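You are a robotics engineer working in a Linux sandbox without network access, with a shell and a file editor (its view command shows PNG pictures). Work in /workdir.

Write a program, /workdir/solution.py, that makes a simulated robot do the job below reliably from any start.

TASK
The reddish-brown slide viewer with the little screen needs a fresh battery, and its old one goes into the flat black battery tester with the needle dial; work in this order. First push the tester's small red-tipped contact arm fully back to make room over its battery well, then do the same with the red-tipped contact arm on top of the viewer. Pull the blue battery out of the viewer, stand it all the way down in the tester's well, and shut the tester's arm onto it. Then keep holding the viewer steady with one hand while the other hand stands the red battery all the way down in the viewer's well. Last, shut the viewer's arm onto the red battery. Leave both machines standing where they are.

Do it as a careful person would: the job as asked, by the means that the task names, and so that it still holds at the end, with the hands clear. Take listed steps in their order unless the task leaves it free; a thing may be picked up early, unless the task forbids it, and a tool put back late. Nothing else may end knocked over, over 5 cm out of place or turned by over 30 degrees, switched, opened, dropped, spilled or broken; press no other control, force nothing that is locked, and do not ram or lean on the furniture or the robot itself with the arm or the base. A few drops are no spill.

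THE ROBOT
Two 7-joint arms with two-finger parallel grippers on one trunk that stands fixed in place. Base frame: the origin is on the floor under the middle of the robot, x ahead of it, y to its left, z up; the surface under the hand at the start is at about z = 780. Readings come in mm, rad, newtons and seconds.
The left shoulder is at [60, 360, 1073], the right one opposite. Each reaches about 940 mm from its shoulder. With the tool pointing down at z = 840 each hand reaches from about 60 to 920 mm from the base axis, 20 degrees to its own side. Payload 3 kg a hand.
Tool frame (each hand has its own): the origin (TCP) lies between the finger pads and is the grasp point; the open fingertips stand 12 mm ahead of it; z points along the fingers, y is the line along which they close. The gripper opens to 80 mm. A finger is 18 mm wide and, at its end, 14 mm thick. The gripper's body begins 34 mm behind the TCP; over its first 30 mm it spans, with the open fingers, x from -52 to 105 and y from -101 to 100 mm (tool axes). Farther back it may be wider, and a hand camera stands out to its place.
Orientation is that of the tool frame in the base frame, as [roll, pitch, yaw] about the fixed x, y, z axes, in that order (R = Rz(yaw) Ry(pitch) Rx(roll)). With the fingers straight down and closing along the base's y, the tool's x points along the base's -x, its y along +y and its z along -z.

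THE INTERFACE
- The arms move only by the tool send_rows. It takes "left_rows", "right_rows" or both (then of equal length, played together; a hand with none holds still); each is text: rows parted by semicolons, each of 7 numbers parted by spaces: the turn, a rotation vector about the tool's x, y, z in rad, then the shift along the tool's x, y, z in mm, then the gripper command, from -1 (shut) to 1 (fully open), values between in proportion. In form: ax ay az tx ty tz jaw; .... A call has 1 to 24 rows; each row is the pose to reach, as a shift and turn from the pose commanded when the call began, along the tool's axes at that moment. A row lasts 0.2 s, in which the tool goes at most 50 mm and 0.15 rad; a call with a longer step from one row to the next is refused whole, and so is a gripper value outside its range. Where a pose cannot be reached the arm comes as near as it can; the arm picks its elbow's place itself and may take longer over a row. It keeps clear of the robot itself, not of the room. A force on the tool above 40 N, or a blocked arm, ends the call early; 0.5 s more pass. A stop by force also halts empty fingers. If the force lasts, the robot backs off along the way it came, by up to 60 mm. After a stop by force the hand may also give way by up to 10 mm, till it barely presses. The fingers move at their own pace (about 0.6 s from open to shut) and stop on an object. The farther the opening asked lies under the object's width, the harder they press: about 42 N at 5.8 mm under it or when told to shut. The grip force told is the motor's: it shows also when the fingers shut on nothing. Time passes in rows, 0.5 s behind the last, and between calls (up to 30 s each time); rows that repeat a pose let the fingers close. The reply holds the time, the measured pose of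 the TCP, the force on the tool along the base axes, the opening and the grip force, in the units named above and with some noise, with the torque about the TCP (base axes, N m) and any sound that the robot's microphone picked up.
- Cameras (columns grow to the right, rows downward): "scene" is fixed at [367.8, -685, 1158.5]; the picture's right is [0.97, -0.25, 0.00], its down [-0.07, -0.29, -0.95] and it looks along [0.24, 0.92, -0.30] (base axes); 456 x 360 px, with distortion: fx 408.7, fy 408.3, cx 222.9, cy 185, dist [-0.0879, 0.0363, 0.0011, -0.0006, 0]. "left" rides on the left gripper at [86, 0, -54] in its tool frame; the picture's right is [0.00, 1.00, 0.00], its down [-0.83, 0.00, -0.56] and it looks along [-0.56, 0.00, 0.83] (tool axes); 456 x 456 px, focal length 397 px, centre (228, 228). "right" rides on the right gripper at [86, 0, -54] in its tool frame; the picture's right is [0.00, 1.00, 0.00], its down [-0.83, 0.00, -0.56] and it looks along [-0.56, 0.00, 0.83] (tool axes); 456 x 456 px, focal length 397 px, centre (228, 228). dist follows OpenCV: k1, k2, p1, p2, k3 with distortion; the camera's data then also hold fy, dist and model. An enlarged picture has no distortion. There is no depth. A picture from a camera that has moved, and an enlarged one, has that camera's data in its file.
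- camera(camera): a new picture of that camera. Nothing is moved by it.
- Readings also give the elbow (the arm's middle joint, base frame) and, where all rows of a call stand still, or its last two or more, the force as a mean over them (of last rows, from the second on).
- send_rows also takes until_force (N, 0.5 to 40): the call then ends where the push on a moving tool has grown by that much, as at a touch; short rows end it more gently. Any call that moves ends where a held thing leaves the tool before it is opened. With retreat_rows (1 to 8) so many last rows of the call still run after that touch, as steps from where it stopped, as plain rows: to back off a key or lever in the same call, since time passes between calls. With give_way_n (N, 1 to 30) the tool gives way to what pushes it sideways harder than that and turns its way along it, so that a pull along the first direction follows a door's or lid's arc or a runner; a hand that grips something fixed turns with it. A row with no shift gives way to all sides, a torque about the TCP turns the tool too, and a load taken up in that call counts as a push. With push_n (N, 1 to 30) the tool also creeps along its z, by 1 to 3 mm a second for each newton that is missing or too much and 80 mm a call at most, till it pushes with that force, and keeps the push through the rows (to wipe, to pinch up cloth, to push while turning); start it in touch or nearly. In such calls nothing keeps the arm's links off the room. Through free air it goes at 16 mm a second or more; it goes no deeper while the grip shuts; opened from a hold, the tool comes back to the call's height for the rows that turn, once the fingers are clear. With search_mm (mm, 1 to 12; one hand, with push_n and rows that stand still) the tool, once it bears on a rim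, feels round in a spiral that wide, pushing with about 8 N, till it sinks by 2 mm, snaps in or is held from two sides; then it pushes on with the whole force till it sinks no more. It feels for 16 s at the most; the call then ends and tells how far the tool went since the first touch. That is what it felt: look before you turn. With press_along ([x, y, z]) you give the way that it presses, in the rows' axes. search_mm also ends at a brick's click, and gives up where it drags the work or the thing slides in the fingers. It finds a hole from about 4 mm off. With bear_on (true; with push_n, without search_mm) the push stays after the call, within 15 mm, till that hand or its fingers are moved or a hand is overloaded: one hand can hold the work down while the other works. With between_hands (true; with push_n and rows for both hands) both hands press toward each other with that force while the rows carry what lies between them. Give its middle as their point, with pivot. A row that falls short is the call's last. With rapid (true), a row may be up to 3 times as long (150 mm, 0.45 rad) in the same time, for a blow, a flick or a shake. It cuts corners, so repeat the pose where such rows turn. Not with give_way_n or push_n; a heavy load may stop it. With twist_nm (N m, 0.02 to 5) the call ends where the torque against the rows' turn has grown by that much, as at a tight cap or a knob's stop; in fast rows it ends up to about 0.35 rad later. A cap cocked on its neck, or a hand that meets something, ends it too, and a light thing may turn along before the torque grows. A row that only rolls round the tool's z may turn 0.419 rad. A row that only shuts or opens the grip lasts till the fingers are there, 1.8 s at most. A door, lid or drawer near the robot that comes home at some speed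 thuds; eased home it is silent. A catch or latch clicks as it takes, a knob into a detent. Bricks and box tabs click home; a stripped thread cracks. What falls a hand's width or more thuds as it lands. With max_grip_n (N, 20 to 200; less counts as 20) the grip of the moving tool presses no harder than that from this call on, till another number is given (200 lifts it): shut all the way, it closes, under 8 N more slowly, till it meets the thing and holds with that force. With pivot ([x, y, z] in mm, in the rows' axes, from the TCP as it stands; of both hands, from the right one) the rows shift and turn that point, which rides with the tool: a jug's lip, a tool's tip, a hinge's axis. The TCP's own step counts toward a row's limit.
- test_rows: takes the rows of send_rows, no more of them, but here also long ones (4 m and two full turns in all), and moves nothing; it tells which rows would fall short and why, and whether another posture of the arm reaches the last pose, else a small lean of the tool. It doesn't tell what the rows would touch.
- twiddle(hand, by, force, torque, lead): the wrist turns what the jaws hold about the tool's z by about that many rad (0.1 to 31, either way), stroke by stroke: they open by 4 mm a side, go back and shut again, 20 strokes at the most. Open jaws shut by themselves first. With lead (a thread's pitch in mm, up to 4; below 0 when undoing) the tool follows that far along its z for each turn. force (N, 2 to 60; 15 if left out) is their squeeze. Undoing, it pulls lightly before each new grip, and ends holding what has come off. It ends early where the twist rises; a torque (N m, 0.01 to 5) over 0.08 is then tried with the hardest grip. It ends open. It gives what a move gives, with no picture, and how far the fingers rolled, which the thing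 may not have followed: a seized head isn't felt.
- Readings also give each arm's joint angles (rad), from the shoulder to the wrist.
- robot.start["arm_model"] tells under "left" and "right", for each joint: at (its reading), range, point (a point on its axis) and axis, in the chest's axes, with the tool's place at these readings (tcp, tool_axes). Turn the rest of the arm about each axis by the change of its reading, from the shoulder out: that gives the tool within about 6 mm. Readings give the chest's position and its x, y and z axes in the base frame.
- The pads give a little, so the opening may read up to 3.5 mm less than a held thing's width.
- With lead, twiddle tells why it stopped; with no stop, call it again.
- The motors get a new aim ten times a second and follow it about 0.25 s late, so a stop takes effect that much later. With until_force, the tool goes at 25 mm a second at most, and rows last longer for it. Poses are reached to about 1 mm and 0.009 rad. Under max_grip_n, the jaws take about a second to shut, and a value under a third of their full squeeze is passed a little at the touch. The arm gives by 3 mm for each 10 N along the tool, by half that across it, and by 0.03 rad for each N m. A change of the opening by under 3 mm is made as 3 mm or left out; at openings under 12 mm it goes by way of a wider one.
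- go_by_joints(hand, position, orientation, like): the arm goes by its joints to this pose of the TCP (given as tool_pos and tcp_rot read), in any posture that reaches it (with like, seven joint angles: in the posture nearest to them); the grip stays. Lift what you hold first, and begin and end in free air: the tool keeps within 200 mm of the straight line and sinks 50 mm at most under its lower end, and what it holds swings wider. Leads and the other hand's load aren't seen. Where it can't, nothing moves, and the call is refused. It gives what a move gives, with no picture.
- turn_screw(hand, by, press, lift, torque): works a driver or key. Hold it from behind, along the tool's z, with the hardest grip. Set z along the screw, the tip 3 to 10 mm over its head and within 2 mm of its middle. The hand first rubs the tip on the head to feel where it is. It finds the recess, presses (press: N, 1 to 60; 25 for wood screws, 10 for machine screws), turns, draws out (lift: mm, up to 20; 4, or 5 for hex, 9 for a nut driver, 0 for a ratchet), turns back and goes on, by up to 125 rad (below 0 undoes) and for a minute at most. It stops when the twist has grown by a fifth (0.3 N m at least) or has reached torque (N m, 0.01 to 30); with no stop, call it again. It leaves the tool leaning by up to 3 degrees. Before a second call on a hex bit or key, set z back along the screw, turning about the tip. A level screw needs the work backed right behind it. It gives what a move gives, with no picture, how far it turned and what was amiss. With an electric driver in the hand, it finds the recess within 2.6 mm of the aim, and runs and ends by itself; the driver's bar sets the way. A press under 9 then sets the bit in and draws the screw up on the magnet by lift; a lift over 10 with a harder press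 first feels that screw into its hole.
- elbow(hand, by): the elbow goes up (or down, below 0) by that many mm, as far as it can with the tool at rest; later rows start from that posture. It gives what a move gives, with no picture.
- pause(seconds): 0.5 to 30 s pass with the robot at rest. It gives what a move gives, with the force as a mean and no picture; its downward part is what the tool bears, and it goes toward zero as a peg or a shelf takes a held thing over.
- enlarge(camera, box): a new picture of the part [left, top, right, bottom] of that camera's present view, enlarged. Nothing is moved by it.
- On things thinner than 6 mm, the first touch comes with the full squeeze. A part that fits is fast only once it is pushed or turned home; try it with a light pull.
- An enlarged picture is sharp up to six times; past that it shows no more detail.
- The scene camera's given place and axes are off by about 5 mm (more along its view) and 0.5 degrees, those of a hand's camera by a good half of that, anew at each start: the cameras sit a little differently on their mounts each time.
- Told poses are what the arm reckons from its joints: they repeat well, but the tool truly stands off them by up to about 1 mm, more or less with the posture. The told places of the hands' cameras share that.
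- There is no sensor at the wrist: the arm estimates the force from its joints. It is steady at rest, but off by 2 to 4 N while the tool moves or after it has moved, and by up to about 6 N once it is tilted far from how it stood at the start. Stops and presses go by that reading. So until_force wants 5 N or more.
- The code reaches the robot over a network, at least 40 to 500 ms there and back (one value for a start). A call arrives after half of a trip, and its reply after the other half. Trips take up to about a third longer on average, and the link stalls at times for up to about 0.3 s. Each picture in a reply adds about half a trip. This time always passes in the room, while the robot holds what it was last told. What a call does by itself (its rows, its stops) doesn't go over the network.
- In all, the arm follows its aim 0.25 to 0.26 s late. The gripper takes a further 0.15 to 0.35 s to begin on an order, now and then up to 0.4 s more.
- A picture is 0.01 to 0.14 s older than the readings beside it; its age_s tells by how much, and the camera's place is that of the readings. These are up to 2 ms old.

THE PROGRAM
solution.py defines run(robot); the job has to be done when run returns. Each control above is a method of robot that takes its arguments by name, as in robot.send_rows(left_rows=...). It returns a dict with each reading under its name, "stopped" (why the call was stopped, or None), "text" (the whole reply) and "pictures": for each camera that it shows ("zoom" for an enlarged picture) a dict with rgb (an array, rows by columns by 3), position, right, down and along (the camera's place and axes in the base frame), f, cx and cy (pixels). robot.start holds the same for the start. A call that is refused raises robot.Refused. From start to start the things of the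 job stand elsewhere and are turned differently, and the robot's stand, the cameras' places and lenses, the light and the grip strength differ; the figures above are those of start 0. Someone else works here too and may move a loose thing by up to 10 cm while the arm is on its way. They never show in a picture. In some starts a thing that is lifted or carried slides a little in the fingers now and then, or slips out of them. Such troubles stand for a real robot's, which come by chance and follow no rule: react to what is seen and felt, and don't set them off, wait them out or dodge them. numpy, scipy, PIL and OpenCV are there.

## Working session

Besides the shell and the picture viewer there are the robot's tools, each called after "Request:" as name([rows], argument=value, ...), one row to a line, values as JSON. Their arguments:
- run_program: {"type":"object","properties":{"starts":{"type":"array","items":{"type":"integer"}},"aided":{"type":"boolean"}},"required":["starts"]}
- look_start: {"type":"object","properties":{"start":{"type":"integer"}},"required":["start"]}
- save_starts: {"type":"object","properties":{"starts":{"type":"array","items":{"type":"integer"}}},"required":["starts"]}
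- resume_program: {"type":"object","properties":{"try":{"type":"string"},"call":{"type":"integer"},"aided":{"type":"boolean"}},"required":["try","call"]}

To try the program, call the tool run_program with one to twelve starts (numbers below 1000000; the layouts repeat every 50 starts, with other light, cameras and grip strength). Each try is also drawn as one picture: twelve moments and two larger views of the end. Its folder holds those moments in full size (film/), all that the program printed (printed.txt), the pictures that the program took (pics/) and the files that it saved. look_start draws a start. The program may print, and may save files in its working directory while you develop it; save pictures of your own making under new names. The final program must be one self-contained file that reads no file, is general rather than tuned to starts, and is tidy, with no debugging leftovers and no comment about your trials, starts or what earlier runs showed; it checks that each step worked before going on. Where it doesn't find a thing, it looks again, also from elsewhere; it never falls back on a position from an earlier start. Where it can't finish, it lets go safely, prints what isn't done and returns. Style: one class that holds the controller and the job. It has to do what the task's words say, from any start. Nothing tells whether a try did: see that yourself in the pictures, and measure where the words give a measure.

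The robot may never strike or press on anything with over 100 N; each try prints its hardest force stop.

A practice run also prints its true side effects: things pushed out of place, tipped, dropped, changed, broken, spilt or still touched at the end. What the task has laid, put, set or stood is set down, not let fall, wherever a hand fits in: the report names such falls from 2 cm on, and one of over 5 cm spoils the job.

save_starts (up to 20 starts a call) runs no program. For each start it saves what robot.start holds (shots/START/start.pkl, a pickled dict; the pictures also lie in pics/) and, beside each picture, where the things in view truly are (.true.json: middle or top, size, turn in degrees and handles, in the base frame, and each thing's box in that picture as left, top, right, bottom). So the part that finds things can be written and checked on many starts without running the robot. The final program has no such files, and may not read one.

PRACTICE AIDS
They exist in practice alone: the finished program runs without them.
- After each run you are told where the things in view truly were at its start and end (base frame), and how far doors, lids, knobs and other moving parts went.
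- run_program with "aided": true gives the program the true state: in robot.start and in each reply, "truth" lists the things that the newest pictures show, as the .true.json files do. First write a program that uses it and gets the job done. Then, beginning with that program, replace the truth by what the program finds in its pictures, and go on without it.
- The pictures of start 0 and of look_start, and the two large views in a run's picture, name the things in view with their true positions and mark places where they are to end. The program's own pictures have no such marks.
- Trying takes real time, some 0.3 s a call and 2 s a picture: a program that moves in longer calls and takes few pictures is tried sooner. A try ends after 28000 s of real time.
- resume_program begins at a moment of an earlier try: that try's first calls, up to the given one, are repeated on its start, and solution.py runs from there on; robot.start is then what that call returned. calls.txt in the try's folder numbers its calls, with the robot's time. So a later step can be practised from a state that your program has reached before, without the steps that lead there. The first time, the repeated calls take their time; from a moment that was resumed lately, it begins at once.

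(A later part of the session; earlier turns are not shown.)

Request:
run_program(starts=[53,54,63,64,65,66,67,71,73,75,76,79], aided=true)

```text
start 53: the program ran to its end; ended at 391 s after 216 calls; force stops 0; side effects: none; picture: runs/022_start53/film.png
truly, at the start (base frame, mm): tester contact arm middle [577.0, 140.0, 846.0], turned to -0.0 degrees (shut 0.0, open 100.0); viewer contact arm middle [621.0, -169.0, 877.0], turned to 1.8 degrees (shut 0.0, open 100.0); battery middle [621.0, -176.0, 850.0], turned 0.0 degrees; tester well top [585.0, 140.0, 795.0], turned -90.0 degrees; slide viewer middle [662.0, -159.0, 827.0], turned 180.0 degrees; battery middle [626.0, -23.0, 805.0], turned 22.0 degrees; viewer battery well top [621.0, -176.0, 825.0], turned 180.0 degrees; test key middle [560.0, 202.0, 824.0], slid to -0.0 (shut 0.0, open 4.0); battery tester middle [580.0, 180.0, 812.0], turned -90.0 degrees; old statement middle [722.0, 160.0, 780.0], turned -92.0 degrees; book plate middle [722.0, 335.0, 780.0], turned -88.0 degrees; viewer switch middle [623.0, -108.0, 816.0], turned to 0.0 degrees (shut 0.0, open 60.0); seed envelope middle [850.0, 160.0, 780.0], turned -89.0 degrees; record card middle [850.0, 335.0, 780.0], turned -90.0 degrees; sorting table left drawer middle [611.0, 307.0, 683.0], slid to 0.0 (shut 0.0, open 288.0); letter scale middle [770.0, 530.0, 794.0], turned -95.0 degrees
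truly, at the end (base frame, mm): tester contact arm middle [577.0, 141.0, 847.0], turned to 1.6 degrees (shut 0.0, open 100.0); viewer contact arm middle [621.0, -170.0, 877.0], turned to 1.4 degrees (shut 0.0, open 100.0); battery middle [585.0, 142.0, 820.0], turned 84.0 degrees; tester well top [585.0, 141.0, 795.0], turned -90.0 degrees; slide viewer middle [662.0, -160.0, 827.0], turned 180.0 degrees; battery middle [621.0, -177.0, 850.0], turned -133.0 degrees; viewer battery well top [621.0, -177.0, 825.0], turned 180.0 degrees; stamp pad middle [550.0, 550.0, 787.0], turned 90.0 degrees; test key middle [560.0, 204.0, 824.0], slid to -0.0 (shut 0.0, open 4.0); battery tester middle [580.0, 181.0, 812.0], turned -90.0 degrees
truly, parts that move: tester contact arm turns from 0 (shut) to 100 (open) degrees: -0 at the start, -0 to 100 on the way, 1.6 at the end; viewer contact arm turns from 0 (shut) to 100 (open) degrees: 1.8 at the start, 1.1 to 100 on the way, 1.4 at the end; test key slides from 0 (shut) to 4 (open) mm: -0 at the start, -0 to -0 on the way, -0 at the end; viewer switch turns from 0 (shut) to 60 (open) degrees: 0 at the start, 0 to 0 on the way, 0 at the end; sorting table left drawer slides from 0 (shut) to 288 (open) mm: 0 at the start, 0 to 0 on the way, 0 at the end; tare key slides from 0 (shut) to 4 (open) mm: -0 at the start, -0 to -0 on the way, -0 at the end; sorting table middle drawer slides from 0 (shut) to 288 (open) mm: 0 at the start, 0 to 0 on the way, 0 at the end

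start 54: the program ran to its end; ended at 234 s after 131 calls; force stops 0; side effects: none; picture: runs/022_start54/film.png
truly, at the start (base frame, mm): tester contact arm middle [577.0, 140.0, 846.0], turned to -0.0 degrees (shut 0.0, open 100.0); viewer contact arm middle [653.0, -28.0, 877.0], turned to 1.8 degrees (shut 0.0, open 100.0); battery middle [646.0, -24.0, 850.0], turned -118.0 degrees; tester well top [585.0, 140.0, 795.0], turned -90.0 degrees; slide viewer middle [643.0, -69.0, 827.0], turned 62.0 degrees; battery middle [514.0, 14.0, 805.0], turned -174.0 degrees; viewer battery well top [646.0, -25.0, 825.0], turned 62.0 degrees; test key middle [560.0, 202.0, 824.0], slid to -0.0 (shut 0.0, open 4.0); battery tester middle [580.0, 180.0, 812.0], turned -90.0 degrees; old statement middle [722.0, 160.0, 780.0], turned -92.0 degrees; book plate middle [722.0, 335.0, 780.0], turned -88.0 degrees; viewer switch middle [706.0, -58.0, 816.0], turned to 0.0 degrees (shut 0.0, open 60.0)
truly, at the end (base frame, mm): tester contact arm middle [578.0, 141.0, 847.0], turned to 1.4 degrees (shut 0.0, open 100.0); viewer contact arm middle [652.0, -28.0, 877.0], turned to 1.4 degrees (shut 0.0, open 100.0); battery middle [585.0, 141.0, 820.0], turned 90.0 degrees; tester well top [585.0, 141.0, 795.0], turned -90.0 degrees; slide viewer middle [642.0, -69.0, 827.0], turned 63.0 degrees; battery middle [645.0, -24.0, 850.0], turned -157.0 degrees; viewer battery well top [646.0, -24.0, 825.0], turned 63.0 degrees; test key middle [560.0, 203.0, 824.0], slid to -0.0 (shut 0.0, open 4.0); battery tester middle [580.0, 181.0, 812.0], turned -90.0 degrees
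truly, parts that move: tester contact arm turns from 0 (shut) to 100 (open) degrees: -0 at the start, -0 to 100 on the way, 1.4 at the end; viewer contact arm turns from 0 (shut) to 100 (open) degrees: 1.8 at the start, 1.2 to 100 on the way, 1.4 at the end; test key slides from 0 (shut) to 4 (open) mm: -0 at the start, -0 to -0 on the way, -0 at the end; viewer switch turns from 0 (shut) to 60 (open) degrees: 0 at the start, 0 to 0 on the way, 0 at the end; tare key slides from 0 (shut) to 4 (open) mm: -0 at the start, -0 to -0 on the way, -0 at the end

start 63: the program ran to its end; ended at 251 s after 140 calls; force stops 0; side effects: none; picture: runs/022_start63/film.png
truly, at the start (base frame, mm): tester contact arm middle [577.0, 190.0, 846.0], turned to -0.0 degrees (shut 0.0, open 100.0); viewer contact arm middle [476.0, -51.0, 877.0], turned to 1.8 degrees (shut 0.0, open 100.0); battery middle [477.0, -58.0, 850.0], turned 15.0 degrees; tester well top [585.0, 190.0, 795.0], turned -90.0 degrees; slide viewer middle [513.0, -30.0, 827.0], turned -165.0 degrees; battery middle [439.0, 62.0, 805.0], turned 155.0 degrees; viewer battery well top [478.0, -58.0, 825.0], turned -165.0 degrees; test key middle [560.0, 252.0, 824.0], slid to -0.0 (shut 0.0, open 4.0); battery tester middle [580.0, 230.0, 812.0], turned -90.0 degrees; old statement middle [722.0, 210.0, 780.0], turned -92.0 degrees; book plate middle [722.0, 385.0, 780.0], turned -88.0 degrees
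truly, at the end (base frame, mm): tester contact arm middle [581.0, 189.0, 847.0], turned to 1.6 degrees (shut 0.0, open 100.0); viewer contact arm middle [477.0, -52.0, 877.0], turned to 1.5 degrees (shut 0.0, open 100.0); battery middle [588.0, 190.0, 820.0], turned 84.0 degrees; tester well top [588.0, 189.0, 795.0], turned -88.0 degrees; slide viewer middle [514.0, -31.0, 827.0], turned -165.0 degrees; battery middle [479.0, -59.0, 850.0], turned 163.0 degrees; viewer battery well top [479.0, -59.0, 825.0], turned -165.0 degrees; test key middle [561.0, 250.0, 824.0], slid to -0.0 (shut 0.0, open 4.0); battery tester middle [582.0, 229.0, 812.0], turned -88.0 degrees; tare key middle [702.0, 536.0, 805.0], slid to -0.0 (shut 0.0, open 4.0)
truly, parts that move: tester contact arm turns from 0 (shut) to 100 (open) degrees: -0 at the start, -0 to 100 on the way, 1.6 at the end; viewer contact arm turns from 0 (shut) to 100 (open) degrees: 1.8 at the start, 1.1 to 100 on the way, 1.5 at the end; test key slides from 0 (shut) to 4 (open) mm: -0 at the start, -0 to -0 on the way, -0 at the end; viewer switch turns from 0 (shut) to 60 (open) degrees: 0 at the start, 0 to 0 on the way, 0 at the end; sorting table left drawer slides from 0 (shut) to 288 (open) mm: 0 at the start, 0 to 0 on the way, 0 at the end; tare key slides from 0 (shut) to 4 (open) mm: -0 at the start, -0 to -0 on the way, -0 at the end

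start 64: the program ran to its end; ended at 287 s after 143 calls; force stops 0; side effects: none; picture: runs/022_start64/film.png
truly, at the start (base frame, mm): tester contact arm middle [577.0, 140.0, 846.0], turned to -0.0 degrees (shut 0.0, open 100.0); viewer contact arm middle [604.0, -136.0, 877.0], turned to 1.8 degrees (shut 0.0, open 100.0); battery middle [605.0, -143.0, 850.0], turned 7.0 degrees; tester well top [585.0, 140.0, 795.0], turned -90.0 degrees; slide viewer middle [643.0, -121.0, 827.0], turned -173.0 degrees; battery middle [432.0, -121.0, 805.0], turned 168.0 degrees; viewer battery well top [605.0, -143.0, 825.0], turned -173.0 degrees; test key middle [560.0, 202.0, 824.0], slid to -0.0 (shut 0.0, open 4.0); battery tester middle [580.0, 180.0, 812.0], turned -90.0 degrees; rechargeable battery middle [800.0, -340.0, 805.0], turned -71.0 degrees; rechargeable battery middle [800.0, -385.0, 805.0], turned -180.0 degrees; battery middle [800.0, -430.0, 805.0], turned -157.0 degrees; old statement middle [722.0, 160.0, 780.0], turned -92.0 degrees; book plate middle [722.0, 335.0, 780.0], turned -88.0 degrees; staple strip middle [865.0, -300.0, 783.0], turned -76.0 degrees; staple strip middle [865.0, -265.0, 783.0], turned -83.0 degrees
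truly, at the end (base frame, mm): tester contact arm middle [578.0, 141.0, 847.0], turned to 1.6 degrees (shut 0.0, open 100.0); viewer contact arm middle [609.0, -138.0, 877.0], turned to 1.4 degrees (shut 0.0, open 100.0); battery middle [586.0, 141.0, 820.0], turned 88.0 degrees; tester well top [585.0, 141.0, 795.0], turned -90.0 degrees; slide viewer middle [648.0, -123.0, 827.0], turned -172.0 degrees; battery middle [609.0, -147.0, 850.0], turned -139.0 degrees; viewer battery well top [610.0, -146.0, 825.0], turned -172.0 degrees; stamp pad middle [550.0, 550.0, 787.0], turned 90.0 degrees; test key middle [560.0, 203.0, 824.0], slid to -0.0 (shut 0.0, open 4.0); tare key middle [702.0, 486.0, 805.0], slid to -0.0 (shut 0.0, open 4.0); battery tester middle [580.0, 181.0, 812.0], turned -90.0 degrees
truly, parts that move: tester contact arm turns from 0 (shut) to 100 (open) degrees: -0 at the start, -0 to 100 on the way, 1.6 at the end; viewer contact arm turns from 0 (shut) to 100 (open) degrees: 1.8 at the start, 1.2 to 100 on the way, 1.4 at the end; test key slides from 0 (shut) to 4 (open) mm: -0 at the start, -0 to -0 on the way, -0 at the end; viewer switch turns from 0 (shut) to 60 (open) degrees: 0 at the start, 0 to 0 on the way, 0 at the end; tare key slides from 0 (shut) to 4 (open) mm: -0 at the start, -0 to -0 on the way, -0 at the end; sorting table middle drawer slides from 0 (shut) to 288 (open) mm: 0 at the start, 0 to 0 on the way, 0 at the end; seal press lever turns from 0 (shut) to 36 (open) degrees: -0 at the start, -0 to -0 on the way, -0 at the end

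start 65: the program ran to its end; ended at 265 s after 133 calls; force stops 0; side effects: none; picture: runs/022_start65/film.png
truly, at the start (base frame, mm): tester contact arm middle [577.0, 140.0, 846.0], turned to -0.0 degrees (shut 0.0, open 100.0); viewer contact arm middle [705.0, -306.0, 877.0], turned to 1.8 degrees (shut 0.0, open 100.0); battery middle [705.0, -299.0, 850.0], turned -177.0 degrees; tester well top [585.0, 140.0, 795.0], turned -90.0 degrees; slide viewer middle [665.0, -318.0, 827.0], turned 3.0 degrees; battery middle [627.0, -88.0, 805.0], turned -10.0 degrees; viewer battery well top [705.0, -299.0, 825.0], turned 3.0 degrees; test key middle [560.0, 202.0, 824.0], slid to -0.0 (shut 0.0, open 4.0); battery tester middle [580.0, 180.0, 812.0], turned -90.0 degrees; old statement middle [722.0, 160.0, 780.0], turned -92.0 degrees; viewer switch middle [706.0, -368.0, 816.0], turned to 0.0 degrees (shut 0.0, open 60.0); seed envelope middle [850.0, 160.0, 780.0], turned -89.0 degrees; book plate middle [722.0, 335.0, 780.0], turned -88.0 degrees; record card middle [850.0, 335.0, 780.0], turned -90.0 degrees; rechargeable battery middle [800.0, -340.0, 805.0], turned -71.0 degrees; rechargeable battery middle [800.0, -385.0, 805.0], turned -180.0 degrees
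truly, at the end (base frame, mm): tester contact arm middle [578.0, 141.0, 847.0], turned to 1.4 degrees (shut 0.0, open 100.0); viewer contact arm middle [706.0, -305.0, 877.0], turned to 1.6 degrees (shut 0.0, open 100.0); battery middle [585.0, 140.0, 820.0], turned 81.0 degrees; tester well top [586.0, 141.0, 795.0], turned -90.0 degrees; slide viewer middle [666.0, -317.0, 827.0], turned 4.0 degrees; battery middle [705.0, -297.0, 850.0], turned 79.0 degrees; viewer battery well top [705.0, -297.0, 825.0], turned 4.0 degrees; test key middle [560.0, 203.0, 824.0], slid to -0.0 (shut 0.0, open 4.0); viewer switch middle [708.0, -366.0, 816.0], turned to 0.0 degrees (shut 0.0, open 60.0); battery tester middle [581.0, 181.0, 812.0], turned -90.0 degrees
truly, parts that move: tester contact arm turns from 0 (shut) to 100 (open) degrees: -0 at the start, -0 to 100 on the way, 1.4 at the end; viewer contact arm turns from 0 (shut) to 100 (open) degrees: 1.8 at the start, 1.2 to 100 on the way, 1.6 at the end; test key slides from 0 (shut) to 4 (open) mm: -0 at the start, -0 to -0 on the way, -0 at the end; viewer switch turns from 0 (shut) to 60 (open) degrees: 0 at the start, 0 to 0 on the way, 0 at the end; tare key slides from 0 (shut) to 4 (open) mm: -0 at the start, -0 to -0 on the way, -0 at the end; sorting table middle drawer slides from 0 (shut) to 288 (open) mm: 0 at the start, 0 to 0 on the way, 0 at the end; seal press lever turns from 0 (shut) to 36 (open) degrees: -0 at the start, -0 to -0 on the way, -0 at the end; number wheel turns from 0 (shut) to 270 (open) degrees: 0 at the start, 0 to 0 on the way, 0 at the end

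start 66: the program ran to its end; ended at 238 s after 129 calls; force stops 0; side effects: none; picture: runs/022_start66/film.png
truly, at the start (base frame, mm): tester contact arm middle [577.0, 140.0, 846.0], turned to -0.0 degrees (shut 0.0, open 100.0); viewer contact arm middle [508.0, -172.0, 877.0], turned to 1.8 degrees (shut 0.0, open 100.0); battery middle [501.0, -173.0, 850.0], turned -84.0 degrees; tester well top [585.0, 140.0, 795.0], turned -90.0 degrees; slide viewer middle [522.0, -212.0, 827.0], turned 96.0 degrees; battery middle [709.0, -54.0, 805.0], turned -65.0 degrees; viewer battery well top [501.0, -173.0, 825.0], turned 96.0 degrees; viewer switch middle [569.0, -168.0, 816.0], turned to 0.0 degrees (shut 0.0, open 60.0); test key middle [560.0, 202.0, 824.0], slid to -0.0 (shut 0.0, open 4.0); battery tester middle [580.0, 180.0, 812.0], turned -90.0 degrees; old statement middle [722.0, 160.0, 780.0], turned -92.0 degrees; seed envelope middle [850.0, 160.0, 780.0], turned -89.0 degrees; book plate middle [722.0, 335.0, 780.0], turned -88.0 degrees; rechargeable battery middle [800.0, -340.0, 805.0], turned -71.0 degrees; rechargeable battery middle [800.0, -385.0, 805.0], turned -180.0 degrees; record card middle [850.0, 335.0, 780.0], turned -90.0 degrees
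truly, at the end (base frame, mm): tester contact arm middle [577.0, 145.0, 847.0], turned to 1.4 degrees (shut 0.0, open 100.0); viewer contact arm middle [508.0, -172.0, 877.0], turned to 1.4 degrees (shut 0.0, open 100.0); battery middle [585.0, 144.0, 820.0], turned 76.0 degrees; tester well top [585.0, 145.0, 795.0], turned -91.0 degrees; slide viewer middle [522.0, -212.0, 827.0], turned 96.0 degrees; battery middle [500.0, -173.0, 850.0], turned 120.0 degrees; test key middle [561.0, 207.0, 824.0], slid to -0.0 (shut 0.0, open 4.0); viewer switch middle [569.0, -168.0, 816.0], turned to 0.0 degrees (shut 0.0, open 60.0); battery tester middle [580.0, 185.0, 812.0], turned -91.0 degrees
truly, parts that move: tester contact arm turns from 0 (shut) to 100 (open) degrees: -0 at the start, -0 to 99.3 on the way, 1.4 at the end; viewer contact arm turns from 0 (shut) to 100 (open) degrees: 1.8 at the start, 1.2 to 100 on the way, 1.4 at the end; viewer switch turns from 0 (shut) to 60 (open) degrees: 0 at the start, 0 to 0 on the way, 0 at the end; test key slides from 0 (shut) to 4 (open) mm: -0 at the start, -0 to -0 on the way, -0 at the end; tare key slides from 0 (shut) to 4 (open) mm: -0 at the start, -0 to -0 on the way, -0 at the end

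start 67: the program ran to its end; ended at 289 s after 156 calls; force stops 0; side effects: none; picture: runs/022_start67/film.png
truly, at the start (base frame, mm): tester contact arm middle [627.0, 190.0, 846.0], turned to -0.0 degrees (shut 0.0, open 100.0); viewer contact arm middle [662.0, -47.0, 877.0], turned to 1.8 degrees (shut 0.0, open 100.0); battery middle [660.0, -55.0, 850.0], turned -9.0 degrees; tester well top [635.0, 190.0, 795.0], turned -90.0 degrees; slide viewer middle [704.0, -44.0, 827.0], turned 171.0 degrees; battery middle [546.0, -32.0, 805.0], turned -172.0 degrees; viewer battery well top [660.0, -55.0, 825.0], turned 171.0 degrees; test key middle [610.0, 252.0, 824.0], slid to -0.0 (shut 0.0, open 4.0); battery tester middle [630.0, 230.0, 812.0], turned -90.0 degrees; viewer switch middle [673.0, 13.0, 816.0], turned to 0.0 degrees (shut 0.0, open 60.0); book plate middle [772.0, 385.0, 780.0], turned -88.0 degrees; tare key middle [752.0, 536.0, 805.0], slid to -0.0 (shut 0.0, open 4.0); old statement middle [772.0, 210.0, 780.0], turned -92.0 degrees; stamp pad middle [600.0, 600.0, 787.0], turned 90.0 degrees
truly, at the end (base frame, mm): tester contact arm middle [628.0, 193.0, 847.0], turned to 1.4 degrees (shut 0.0, open 100.0); viewer contact arm middle [665.0, -48.0, 877.0], turned to 1.5 degrees (shut 0.0, open 100.0); battery middle [635.0, 192.0, 820.0], turned 71.0 degrees; tester well top [635.0, 193.0, 795.0], turned -91.0 degrees; slide viewer middle [707.0, -45.0, 827.0], turned 170.0 degrees; battery middle [664.0, -56.0, 850.0], turned -59.0 degrees; viewer battery well top [664.0, -55.0, 825.0], turned 170.0 degrees; stamp pad middle [600.0, 600.0, 787.0], turned 90.0 degrees; battery tester middle [630.0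, 233.0, 812.0], turned -91.0 degrees
truly, parts that move: tester contact arm turns from 0 (shut) to 100 (open) degrees: -0 at the start, -0 to 100 on the way, 1.4 at the end; viewer contact arm turns from 0 (shut) to 100 (open) degrees: 1.8 at the start, 1.2 to 100 on the way, 1.5 at the end; test key slides from 0 (shut) to 4 (open) mm: -0 at the start, -0 to -0 on the way, -0 at the end; viewer switch turns from 0 (shut) to 60 (open) degrees: 0 at the start, 0 to 0 on the way, 0 at the end; tare key slides from 0 (shut) to 4 (open) mm: -0 at the start, -0 to -0 on the way, -0 at the end

start 71: the program ran to its end; ended at 240 s after 139 calls; force stops 0; side effects: none; picture: runs/022_start71/film.png
truly, at the start (base frame, mm): tester contact arm middle [577.0, 90.0, 846.0], turned to -0.0 degrees (shut 0.0, open 100.0); viewer contact arm middle [706.0, -84.0, 877.0], turned to 1.8 degrees (shut 0.0, open 100.0); battery middle [699.0, -85.0, 850.0], turned -79.0 degrees; tester well top [585.0, 90.0, 795.0], turned -90.0 degrees; slide viewer middle [724.0, -122.0, 827.0], turned 101.0 degrees; battery middle [460.0, 87.0, 805.0], turned 146.0 degrees; viewer battery well top [699.0, -85.0, 825.0], turned 101.0 degrees; test key middle [560.0, 152.0, 824.0], slid to -0.0 (shut 0.0, open 4.0); viewer switch middle [767.0, -74.0, 816.0], turned to 0.0 degrees (shut 0.0, open 60.0); battery tester middle [580.0, 130.0, 812.0], turned -90.0 degrees; rechargeable battery middle [800.0, -390.0, 805.0], turned -71.0 degrees; rubber stamp middle [875.0, -170.0, 819.0], turned -90.0 degrees; staple strip middle [865.0, -280.0, 783.0], turned -90.0 degrees; rechargeable battery middle [800.0, -435.0, 805.0], turned -180.0 degrees; staple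 strip middle [865.0, -315.0, 783.0], turned -83.0 degrees; staple strip middle [865.0, -350.0, 783.0], turned -76.0 degrees
truly, at the end (base frame, mm): tester contact arm middle [577.0, 95.0, 847.0], turned to 1.4 degrees (shut 0.0, open 100.0); viewer contact arm middle [707.0, -88.0, 877.0], turned to 1.4 degrees (shut 0.0, open 100.0); battery middle [584.0, 95.0, 820.0], turned 79.0 degrees; tester well top [584.0, 95.0, 795.0], turned -91.0 degrees; slide viewer middle [724.0, -126.0, 827.0], turned 101.0 degrees; battery middle [699.0, -89.0, 850.0], turned -147.0 degrees; viewer battery well top [700.0, -89.0, 825.0], turned 101.0 degrees; stamp pad middle [550.0, 500.0, 787.0], turned 90.0 degrees; tare key middle [702.0, 436.0, 805.0], slid to -0.0 (shut 0.0, open 4.0); test key middle [561.0, 158.0, 824.0], slid to -0.0 (shut 0.0, open 4.0)
truly, parts that move: tester contact arm turns from 0 (shut) to 100 (open) degrees: -0 at the start, -0 to 100 on the way, 1.4 at the end; viewer contact arm turns from 0 (shut) to 100 (open) degrees: 1.8 at the start, 1.2 to 100 on the way, 1.4 at the end; test key slides from 0 (shut) to 4 (open) mm: -0 at the start, -0 to -0 on the way, -0 at the end; viewer switch turns from 0 (shut) to 60 (open) degrees: 0 at the start, 0 to 0 on the way, 0 at the end; tare key slides from 0 (shut) to 4 (open) mm: -0 at the start, -0 to -0 on the way, -0 at the end; repeat switch slides from 0 (shut) to 30 (open) mm: 0 at the start, 0 to 0 on the way, 0 at the end; adding machine zero key slides from 0 (shut) to 4 (open) mm: -0 at the start, -0 to -0 on the way, -0 at the end; adding machine three key slides from 0 (shut) to 4 (open) mm: -0 at the start, -0 to -0 on the way, -0 at the end

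start 73: the program ran to its end; ended at 244 s after 128 calls; force stops 0; side effects: none; picture: runs/022_start73/film.png
truly, at the start (base frame, mm): tester contact arm middle [627.0, 140.0, 846.0], turned to -0.0 degrees (shut 0.0, open 100.0); viewer contact arm middle [651.0, -111.0, 877.0], turned to 1.8 degrees (shut 0.0, open 100.0); battery middle [657.0, -115.0, 850.0], turned 51.0 degrees; tester well top [635.0, 140.0, 795.0], turned -90.0 degrees; slide viewer middle [669.0, -72.0, 827.0], turned -129.0 degrees; battery middle [607.0, 71.0, 805.0], turned -103.0 degrees; viewer battery well top [657.0, -115.0, 825.0], turned -129.0 degrees; test key middle [610.0, 202.0, 824.0], slid to -0.0 (shut 0.0, open 4.0); battery tester middle [630.0, 180.0, 812.0], turned -90.0 degrees; old statement middle [772.0, 160.0, 780.0], turned -92.0 degrees; book plate middle [772.0, 335.0, 780.0], turned -88.0 degrees; viewer switch middle [605.0, -70.0, 816.0], turned to 0.0 degrees (shut 0.0, open 60.0); seed envelope middle [900.0, 160.0, 780.0], turned -89.0 degrees; tare key middle [752.0, 486.0, 805.0], slid to -0.0 (shut 0.0, open 4.0); sorting table left drawer middle [661.0, 307.0, 683.0], slid to 0.0 (shut 0.0, open 288.0); record card middle [900.0, 335.0, 780.0], turned -90.0 degrees
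truly, at the end (base frame, mm): tester contact arm middle [632.0, 139.0, 847.0], turned to 1.5 degrees (shut 0.0, open 100.0); viewer contact arm middle [654.0, -112.0, 877.0], turned to 1.6 degrees (shut 0.0, open 100.0); battery middle [639.0, 139.0, 820.0], turned 91.0 degrees; tester well top [639.0, 139.0, 795.0], turned -88.0 degrees; slide viewer middle [671.0, -73.0, 827.0], turned -128.0 degrees; battery middle [660.0, -117.0, 850.0], turned -51.0 degrees; viewer battery well top [660.0, -116.0, 825.0], turned -128.0 degrees; stamp pad middle [600.0, 550.0, 787.0], turned 90.0 degrees; test key middle [612.0, 200.0, 824.0], slid to -0.0 (shut 0.0, open 4.0)
truly, parts that move: tester contact arm turns from 0 (shut) to 100 (open) degrees: -0 at the start, -0 to 100 on the way, 1.5 at the end; viewer contact arm turns from 0 (shut) to 100 (open) degrees: 1.8 at the start, 1.2 to 100 on the way, 1.6 at the end; test key slides from 0 (shut) to 4 (open) mm: -0 at the start, -0 to -0 on the way, -0 at the end; viewer switch turns from 0 (shut) to 60 (open) degrees: 0 at the start, 0 to 0 on the way, 0 at the end; tare key slides from 0 (shut) to 4 (open) mm: -0 at the start, -0 to -0 on the way, -0 at the end; sorting table left drawer slides from 0 (shut) to 288 (open) mm: 0 at the start, 0 to 0 on the way, 0 at the end; sorting table middle drawer slides from 0 (shut) to 288 (open) mm: 0 at the start, 0 to 0 on the way, 0 at the end; seal press lever turns from 0 (shut) to 36 (open) degrees: -0 at the start, -0 to -0 on the way, -0 at the end

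start 75: the program ran to its end; ended at 235 s after 132 calls; force stops 0; side effects: none; picture: runs/022_start75/film.png
truly, at the start (base frame, mm): tester contact arm middle [577.0, 140.0, 846.0], turned to -0.0 degrees (shut 0.0, open 100.0); viewer contact arm middle [734.0, -52.0, 877.0], turned to 1.8 degrees (shut 0.0, open 100.0); battery middle [741.0, -51.0, 850.0], turned 95.0 degrees; tester well top [585.0, 140.0, 795.0], turned -90.0 degrees; slide viewer middle [720.0, -12.0, 827.0], turned -85.0 degrees; battery middle [445.0, 77.0, 805.0], turned 15.0 degrees; viewer battery well top [741.0, -51.0, 825.0], turned -85.0 degrees; test key middle [560.0, 202.0, 824.0], slid to -0.0 (shut 0.0, open 4.0); battery tester middle [580.0, 180.0, 812.0], turned -90.0 degrees; viewer switch middle [672.0, -55.0, 816.0], turned to 0.0 degrees (shut 0.0, open 60.0); old statement middle [722.0, 160.0, 780.0], turned -92.0 degrees; book plate middle [722.0, 335.0, 780.0], turned -88.0 degrees; tare key middle [702.0, 486.0, 805.0], slid to -0.0 (shut 0.0, open 4.0)
truly, at the end (base frame, mm): tester contact arm middle [577.0, 142.0, 847.0], turned to 1.4 degrees (shut 0.0, open 100.0); viewer contact arm middle [734.0, -49.0, 877.0], turned to 1.3 degrees (shut 0.0, open 100.0); battery middle [584.0, 142.0, 820.0], turned 75.0 degrees; tester well top [584.0, 142.0, 795.0], turned -91.0 degrees; slide viewer middle [720.0, -9.0, 827.0], turned -85.0 degrees; battery middle [741.0, -49.0, 850.0], turned 171.0 degrees; viewer battery well top [741.0, -49.0, 825.0], turned -85.0 degrees; stamp pad middle [550.0, 550.0, 787.0], turned 90.0 degrees; test key middle [560.0, 205.0, 824.0], slid to -0.0 (shut 0.0, open 4.0); battery tester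 middle [580.0, 182.0, 812.0], turned -91.0 degrees
truly, parts that move: tester contact arm turns from 0 (shut) to 100 (open) degrees: -0 at the start, -0 to 100 on the way, 1.4 at the end; viewer contact arm turns from 0 (shut) to 100 (open) degrees: 1.8 at the start, 1.1 to 100 on the way, 1.3 at the end; test key slides from 0 (shut) to 4 (open) mm: -0 at the start, -0 to -0 on the way, -0 at the end; viewer switch turns from 0 (shut) to 60 (open) degrees: 0 at the start, 0 to 0 on the way, 0 at the end; tare key slides from 0 (shut) to 4 (open) mm: -0 at the start, -0 to -0 on the way, -0 at the end; seal press lever turns from 0 (shut) to 36 (open) degrees: -0 at the start, -0 to -0 on the way, -0 at the end

start 76: the program ran to its end; ended at 275 s after 145 calls; force stops 0; side effects: none; picture: runs/022_start76/film.png
truly, at the start (base frame, mm): tester contact arm middle [577.0, 190.0, 846.0], turned to -0.0 degrees (shut 0.0, open 100.0); viewer contact arm middle [571.0, -224.0, 877.0], turned to 1.8 degrees (shut 0.0, open 100.0); battery middle [577.0, -219.0, 850.0], turned 132.0 degrees; tester well top [585.0, 190.0, 795.0], turned -90.0 degrees; slide viewer middle [537.0, -200.0, 827.0], turned -48.0 degrees; battery middle [429.0, -100.0, 805.0], turned 160.0 degrees; viewer battery well top [577.0, -219.0, 825.0], turned -48.0 degrees; test key middle [560.0, 252.0, 824.0], slid to -0.0 (shut 0.0, open 4.0); battery tester middle [580.0, 230.0, 812.0], turned -90.0 degrees; old statement middle [722.0, 210.0, 780.0], turned -92.0 degrees; viewer switch middle [524.0, -264.0, 816.0], turned to 0.0 degrees (shut 0.0, open 60.0); seed envelope middle [850.0, 210.0, 780.0], turned -89.0 degrees; book plate middle [722.0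, 385.0, 780.0], turned -88.0 degrees; rubber stamp middle [875.0, -70.0, 819.0], turned -90.0 degrees; rechargeable battery middle [800.0, -290.0, 805.0], turned -71.0 degrees; rechargeable battery middle [800.0, -335.0, 805.0], turned -180.0 degrees
truly, at the end (base frame, mm): tester contact arm middle [577.0, 192.0, 847.0], turned to 1.3 degrees (shut 0.0, open 100.0); viewer contact arm middle [571.0, -223.0, 877.0], turned to 1.4 degrees (shut 0.0, open 100.0); battery middle [584.0, 191.0, 820.0], turned 68.0 degrees; tester well top [585.0, 191.0, 795.0], turned -90.0 degrees; slide viewer middle [536.0, -199.0, 827.0], turned -48.0 degrees; battery middle [576.0, -220.0, 850.0], turned -45.0 degrees; viewer battery well top [576.0, -218.0, 825.0], turned -48.0 degrees; stamp pad middle [550.0, 600.0, 787.0], turned 90.0 degrees; viewer switch middle [523.0, -263.0, 816.0], turned to 0.0 degrees (shut 0.0, open 60.0); test key middle [560.0, 254.0, 824.0], slid to -0.0 (shut 0.0, open 4.0); battery tester middle [580.0, 232.0, 812.0], turned -90.0 degrees; tare key middle [702.0, 536.0, 805.0], slid to -0.0 (shut 0.0, open 4.0)
truly, parts that move: tester contact arm turns from 0 (shut) to 100 (open) degrees: -0 at the start, -0 to 100 on the way, 1.3 at the end; viewer contact arm turns from 0 (shut) to 100 (open) degrees: 1.8 at the start, 1.2 to 100 on the way, 1.4 at the end; test key slides from 0 (shut) to 4 (open) mm: -0 at the start, -0 to -0 on the way, -0 at the end; viewer switch turns from 0 (shut) to 60 (open) degrees: 0 at the start, 0 to 0 on the way, 0 at the end; tare key slides from 0 (shut) to 4 (open) mm: -0 at the start, -0 to -0 on the way, -0 at the end

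start 79: the program ran to its end; ended at 222 s after 129 calls; force stops 0; side effects: none; picture: runs/022_start79/film.png
truly, at the start (base frame, mm): tester contact arm middle [577.0, 140.0, 846.0], turned to -0.0 degrees (shut 0.0, open 100.0); viewer contact arm middle [480.0, -284.0, 877.0], turned to 1.8 degrees (shut 0.0, open 100.0); battery middle [478.0, -291.0, 850.0], turned -18.0 degrees; tester well top [585.0, 140.0, 795.0], turned -90.0 degrees; slide viewer middle [522.0, -287.0, 827.0], turned 162.0 degrees; battery middle [583.0, 29.0, 805.0], turned 174.0 degrees; viewer battery well top [478.0, -291.0, 825.0], turned 162.0 degrees; viewer switch middle [501.0, -226.0, 816.0], turned to 0.0 degrees (shut 0.0, open 60.0); test key middle [560.0, 202.0, 824.0], slid to -0.0 (shut 0.0, open 4.0); battery tester middle [580.0, 180.0, 812.0], turned -90.0 degrees; rechargeable battery middle [800.0, -340.0, 805.0], turned -71.0 degrees; rechargeable battery middle [800.0, -385.0, 805.0], turned -180.0 degrees; old statement middle [722.0, 160.0, 780.0], turned -92.0 degrees; battery middle [800.0, -430.0, 805.0], turned -157.0 degrees; sorting table middle drawer middle [611.0, -200.0, 683.0], slid to 0.0 (shut 0.0, open 288.0); book plate middle [722.0, 335.0, 780.0], turned -88.0 degrees
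truly, at the end (base frame, mm): tester contact arm middle [577.0, 141.0, 847.0], turned to 1.5 degrees (shut 0.0, open 100.0); viewer contact arm middle [480.0, -285.0, 877.0], turned to 1.4 degrees (shut 0.0, open 100.0); battery middle [584.0, 140.0, 820.0], turned 76.0 degrees; tester well top [585.0, 141.0, 795.0], turned -90.0 degrees; slide viewer middle [522.0, -288.0, 827.0], turned 163.0 degrees; battery middle [477.0, -292.0, 850.0], turned 32.0 degrees; viewer battery well top [478.0, -292.0, 825.0], turned 163.0 degrees; stamp pad middle [550.0, 550.0, 787.0], turned 90.0 degrees; viewer switch middle [501.0, -227.0, 816.0], turned to 0.0 degrees (shut 0.0, open 60.0); test key middle [560.0, 203.0, 824.0], slid to -0.0 (shut 0.0, open 4.0); battery tester middle [580.0, 181.0, 812.0], turned -90.0 degrees
truly, parts that move: tester contact arm turns from 0 (shut) to 100 (open) degrees: -0 at the start, -0 to 100 on the way, 1.5 at the end; viewer contact arm turns from 0 (shut) to 100 (open) degrees: 1.8 at the start, 1.2 to 100 on the way, 1.4 at the end; viewer switch turns from 0 (shut) to 60 (open) degrees: 0 at the start, 0 to 0 on the way, 0 at the end; test key slides from 0 (shut) to 4 (open) mm: -0 at the start, -0 to -0 on the way, -0 at the end; sorting table middle drawer slides from 0 (shut) to 288 (open) mm: 0 at the start, 0 to 0 on the way, 0 at the end; sorting table left drawer slides from 0 (shut) to 288 (open) mm: 0 at the start, 0 to 0 on the way, 0 at the end; tare key slides from 0 (shut) to 4 (open) mm: -0 at the start, -0 to -0 on the way, -0 at the end
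```

```bash
cd /workdir && python3 dev/summ.py 022 12; python3 dev/rel.py 022 | tail -32
```

```text
022_start53 ['388', '716', '215'] {'find_machines': 2, 'overlook': 5, 'find_cell': 4, 'face': 7, 'hold': 10, 'pull': 3, 'insert': 3, 'lower': 3, 'pick': 2} 
      147 291 79 SHORT lower [-0.233 -0.021 -3.247] F [-2.7, -1.7, 5.5]
      197 387 109 STOP _h2 stopped (right hand): the held thing left the tool; the commanded pose is now the measured one short [-11.7 -104.9 28.0] F [-2.4, 0.1, -0.8]
      197 387 109 LOST right
      212 409 117 < lower right red viewer -> False 
      212 409 117 < insert right red viewer -> False 
      214 412 119 = sight_in_well #33 red viewer -> fit(35 0.00 [618.6 -175.4 849.8 0.000 0.000]) ERR -17.4 -160.4 56.8 tilt 0.0 TRUE 90
      214 415 120 = sight_in_well #34 red viewer -> fit(24 0.17 [618.7 -174.9 849.7 0.000 0.000]) ERR -17.3 -159.9 56.7 tilt 0.0 TRUE 90
      238 460 136 = sight_in_well #38 red viewer -> fit(35 0.08 [622.6 -174.6 849.9 0.000 0.000]) ERR -13.4 -159.6 56.9 tilt 0.0 TRUE 90
      262 505 152 = sight_in_well #42 red viewer -> fit(35 0.00 [621.8 -174.6 849.8 0.000 0.000]) ERR -14.2 -159.6 56.8 tilt 0.0 TRUE 90
      262 509 153 = sight_in_well #43 red viewer -> fit(27 0.24 [619.0 -175.6 849.6 0.000 0.000]) ERR -17.0 -160.6 56.6 tilt 0.0 TRUE 90
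      267 516 155 = sight_in_well #44 red viewer -> fit(16 0.21 [622.1 -179.2 849.6 0.000 0.000]) ERR -13.9 -164.2 56.6 tilt 0.0 TRUE 90
      272 524 157 = sight_in_well #45 red viewer -> fit(26 0.25 [619.1 -175.5 849.8 0.000 0.000]) ERR -16.9 -160.5 56.8 tilt 0.0 TRUE 90
022_start54 ['230', '453', '130'] {'face': 5, 'hold': 5} 
      223 443 126 = sight_arm #34 viewer -> fit(33 0.37 [628.3 -11.7 874.7 0.028] tell 1.2) deg 1.6 TRUE 1.4
022_start63 ['248', '477', '139'] {'overlook': 3, 'find_cell': 2, 'face': 4, 'hold': 5, 'pick': 2} 
      187 357 103 = sight_loose #30 red [439.1 61.5 805.0 0.000 0.000] -> fit(68 0.00 [437.6 73.5 805.0 0.000 0.000]) ERR -87.4 17.5 0.0 tilt 0.0 TRUE 0
022_start64 ['279', '540', '141'] {'find_machines': 2, 'overlook': 2, 'face': 5, 'hold': 6} 
      242 475 122 = sight_machine #35 viewer fit(47 0.54 [610.2 -147.0 779.8 -3.003]) ERR 0.2 -1.0 -0.2 yaw -0.0
022_start65 ['260', '509', '131'] {'overlook': 1, 'face': 5, 'hold': 5} 
022_start66 ['234', '456', '128'] {'overlook': 2, 'face': 5, 'hold': 5} 
      127 250 71 = sight_load #22 blue -> fit(33 0.43 [583.8 145.9 850.0 2.916 0.001]) ERR -1.2 0.9 -1.0 tilt 0.1 TRUE 0
022_start67 ['286', '552', '155'] {'find_machines': 2, 'face': 6, 'overlook': 2, 'hold': 6} 
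      19 36 11 = sight_machine #7 tester fit(137 0.28 [634.0 190.2 776.1 -1.548]) ERR -1.0 0.2 -3.9 yaw 1.3
      246 480 132 SHORT lower [0.724 -0.253 -3.736] F [-2.1, -1.5, 4.3]
022_start71 ['237', '463', '138'] {'overlook': 2, 'face': 5, 'hold': 5} 
022_start73 ['236', '462', '125'] {'face': 5, 'hold': 5} 
022_start75 ['228', '456', '130'] {'overlook': 2, 'face': 5, 'hold': 5} 
022_start76 ['271', '523', '144'] {'overlook': 2, 'face': 5, 'hold': 6} 
      140 278 73 = sight_load #22 blue -> fit(58 0.39 [583.2 193.4 904.9 2.957 -0.002]) ERR 0.2 1.4 -0.1 tilt -0.1 TRUE 0
022_start79 ['218', '438', '127'] {'face': 5, 'hold': 5} 
sight_arm tester open    12 shown 29.00/33.00/34.00 share 0.80/0.90/1.00 | -0.60/-0.05/0.70 | 0.00/0.00/0.00 start54
sight_arm tester shut    12 shown 36.00/36.00/36.00 share 0.57/0.77/0.97 | -0.40/0.20/0.70 | 0.00/0.00/0.00 start67
sight_arm viewer open    12 shown 29.00/32.50/33.00 share 0.67/0.92/1.00 | -0.30/0.45/1.10 | 0.00/0.00/0.00 start73
sight_arm viewer shut    12 shown 30.00/36.00/36.00 share 0.56/0.79/0.97 | -0.50/-0.05/0.70 | 0.00/0.00/0.00 start73
sight_in_well            33 shown 16.00/27.00/40.00 share 0.00/0.62/0.81 | 0.10/1.41/164.79 | -0.40/0.10/56.90 start53
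sight_load blue          24 shown 26.00/56.50/60.00 share 0.39/0.63/0.90 | 0.36/1.07/2.47 | -1.20/-0.25/2.10 start76
sight_load red           24 shown 27.00/56.50/62.00 share 0.56/0.76/0.89 | 0.28/1.23/2.80 | -1.90/-0.45/0.60 start73
sight_loose              41 shown 23.00/68.00/68.00 share 0.00/0.78/0.91 | 0.22/0.81/89.13 | -1.90/-0.10/0.90 start63
sight_machine tester    107 shown 56.00/114.00/167.00 share 0.80/0.95/1.00 | 0.10/1.21/3.06 | -0.60/-0.10/0.80 start75
sight_machine viewer    109 shown 25.00/61.00/96.00 share 0.45/0.93/1.00 | 0.20/1.09/4.22 | -0.60/-0.10/0.30 start53
022_start65 viewer right 0 [-0.2  0.8] [ 0.3  0.9] [ 0.5  0.1] -0.4 None
022_start65 viewer right 1 [-0.2  0.8] [ 0.5  0.9] [ 0.7  0. ] -1.9 in
022_start66 tester left 0 [-0.8  0.5] [-0.8  0.7] [-0.   0.2] -1.2 None
022_start66 tester left 1 [-0.8  0.5] [-0.9 -1.2] [-0.1 -1.7] -1.0 in
022_start66 viewer left 0 [ 0.6 -0.6] [ 0.8 -1.1] [ 0.2 -0.5] -0.6 None
022_start66 viewer left 1 [ 0.6 -0.6] [ 0.6 -2. ] [-0.  -1.4] -1.2 in
022_start67 tester left 0 [ 0.4  1.1] [-0.   1.8] [-0.4  0.7] -0.4 None
022_start67 tester left 1 [ 0.4  1.1] [ 0.3  1.6] [-0.1  0.5] 0.3 in
022_start67 viewer left 0 [-0.7  0.7] [-1.1  0.7] [-0.4  0. ] -0.1 None
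022_start67 viewer left 1 [-0.7  0.7] [-1.6  0.8] [-0.8  0.2] -0.3 in
022_start71 tester right 0 [-0.1  0.9] [-0.2  0.7] [-0.1 -0.2] -0.4 None
022_start71 tester right 1 [-0.1  0.9] [-0.3  0.7] [-0.2 -0.2] -0.1 in
022_start71 viewer left 0 [-0.8 -0.5] [-0.9 -0.6] [-0.1 -0.2] -0.3 None
022_start71 viewer left 1 [-0.8 -0.5] [-0.9 -0.9] [-0.1 -0.5] -0.5 in
022_start73 viewer right 0 [ 0.   1.3] [ 0.   1.3] [ 0.  0.] -0.0 None
022_start73 viewer right 1 [ 0.   1.3] [-0.3 -0.1] [-0.3 -1.4] -0.2 in
022_start75 tester right 0 [-0.9  0.8] [-1.3  1.2] [-0.4  0.4] 0.4 None
022_start75 tester right 1 [-0.9  0.8] [-1.3  0.7] [-0.4 -0.1] 0.6 in
022_start75 viewer right 0 [-1.  1.] [-1.2  0.3] [-0.2 -0.7] -0.3 None
022_start75 viewer right 1 [-1.  1.] [-0.9  0.9] [ 0.1 -0.1] 0.6 in
022_start76 tester right 0 [-0.6 -0.3] [-1.4  0.2] [-0.8  0.5] -0.1 None
022_start76 tester right 1 [-0.6 -0.3] [-1.   1.3] [-0.4  1.6] 2.1 in
022_start76 viewer right 0 [-0.6  1.1] [-1.3  0.8] [-0.7 -0.3] -1.5 None
022_start76 viewer right 1 [-0.6  1.1] [-2.2  1.8] [-1.5  0.7] -0.0 in
022_start79 tester left 0 [ 0.3 -1.5] [-0.2 -0.9] [-0.5  0.6] -0.4 None
022_start79 tester left 1 [ 0.3 -1.5] [ 0. -1.] [-0.3  0.5] 0.2 in
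022_start79 viewer right 0 [-0.5  0.3] [-0.9  0.4] [-0.3  0.1] -0.1 None
022_start79 viewer right 1 [-0.5  0.3] [-0.7 -0.5] [-0.2 -0.8] -0.7 in
tester 0 11 [-0.3  0.1 -0.6  0.3 -0.2  0.3 -0.4] [ 0.5  0.7  0.7  0.8  0.4  0.3  0.4]
tester 1 11 [-0.3  0.1 -0.6  0.4 -0.2  0.4  0.2] [ 0.5  0.7  0.5  1.   0.2  1.   0.8]
viewer 0 12 [-0.2  0.4 -0.2  0.2  0.  -0.2 -0.5] [ 0.6  0.6  0.9  0.7  0.4  0.4  0.4]
viewer 1 12 [-0.2  0.4 -0.3  0.1 -0.1 -0.3 -0.7] [ 0.6  0.6  1.   1.   0.6  0.6  0.7]
```

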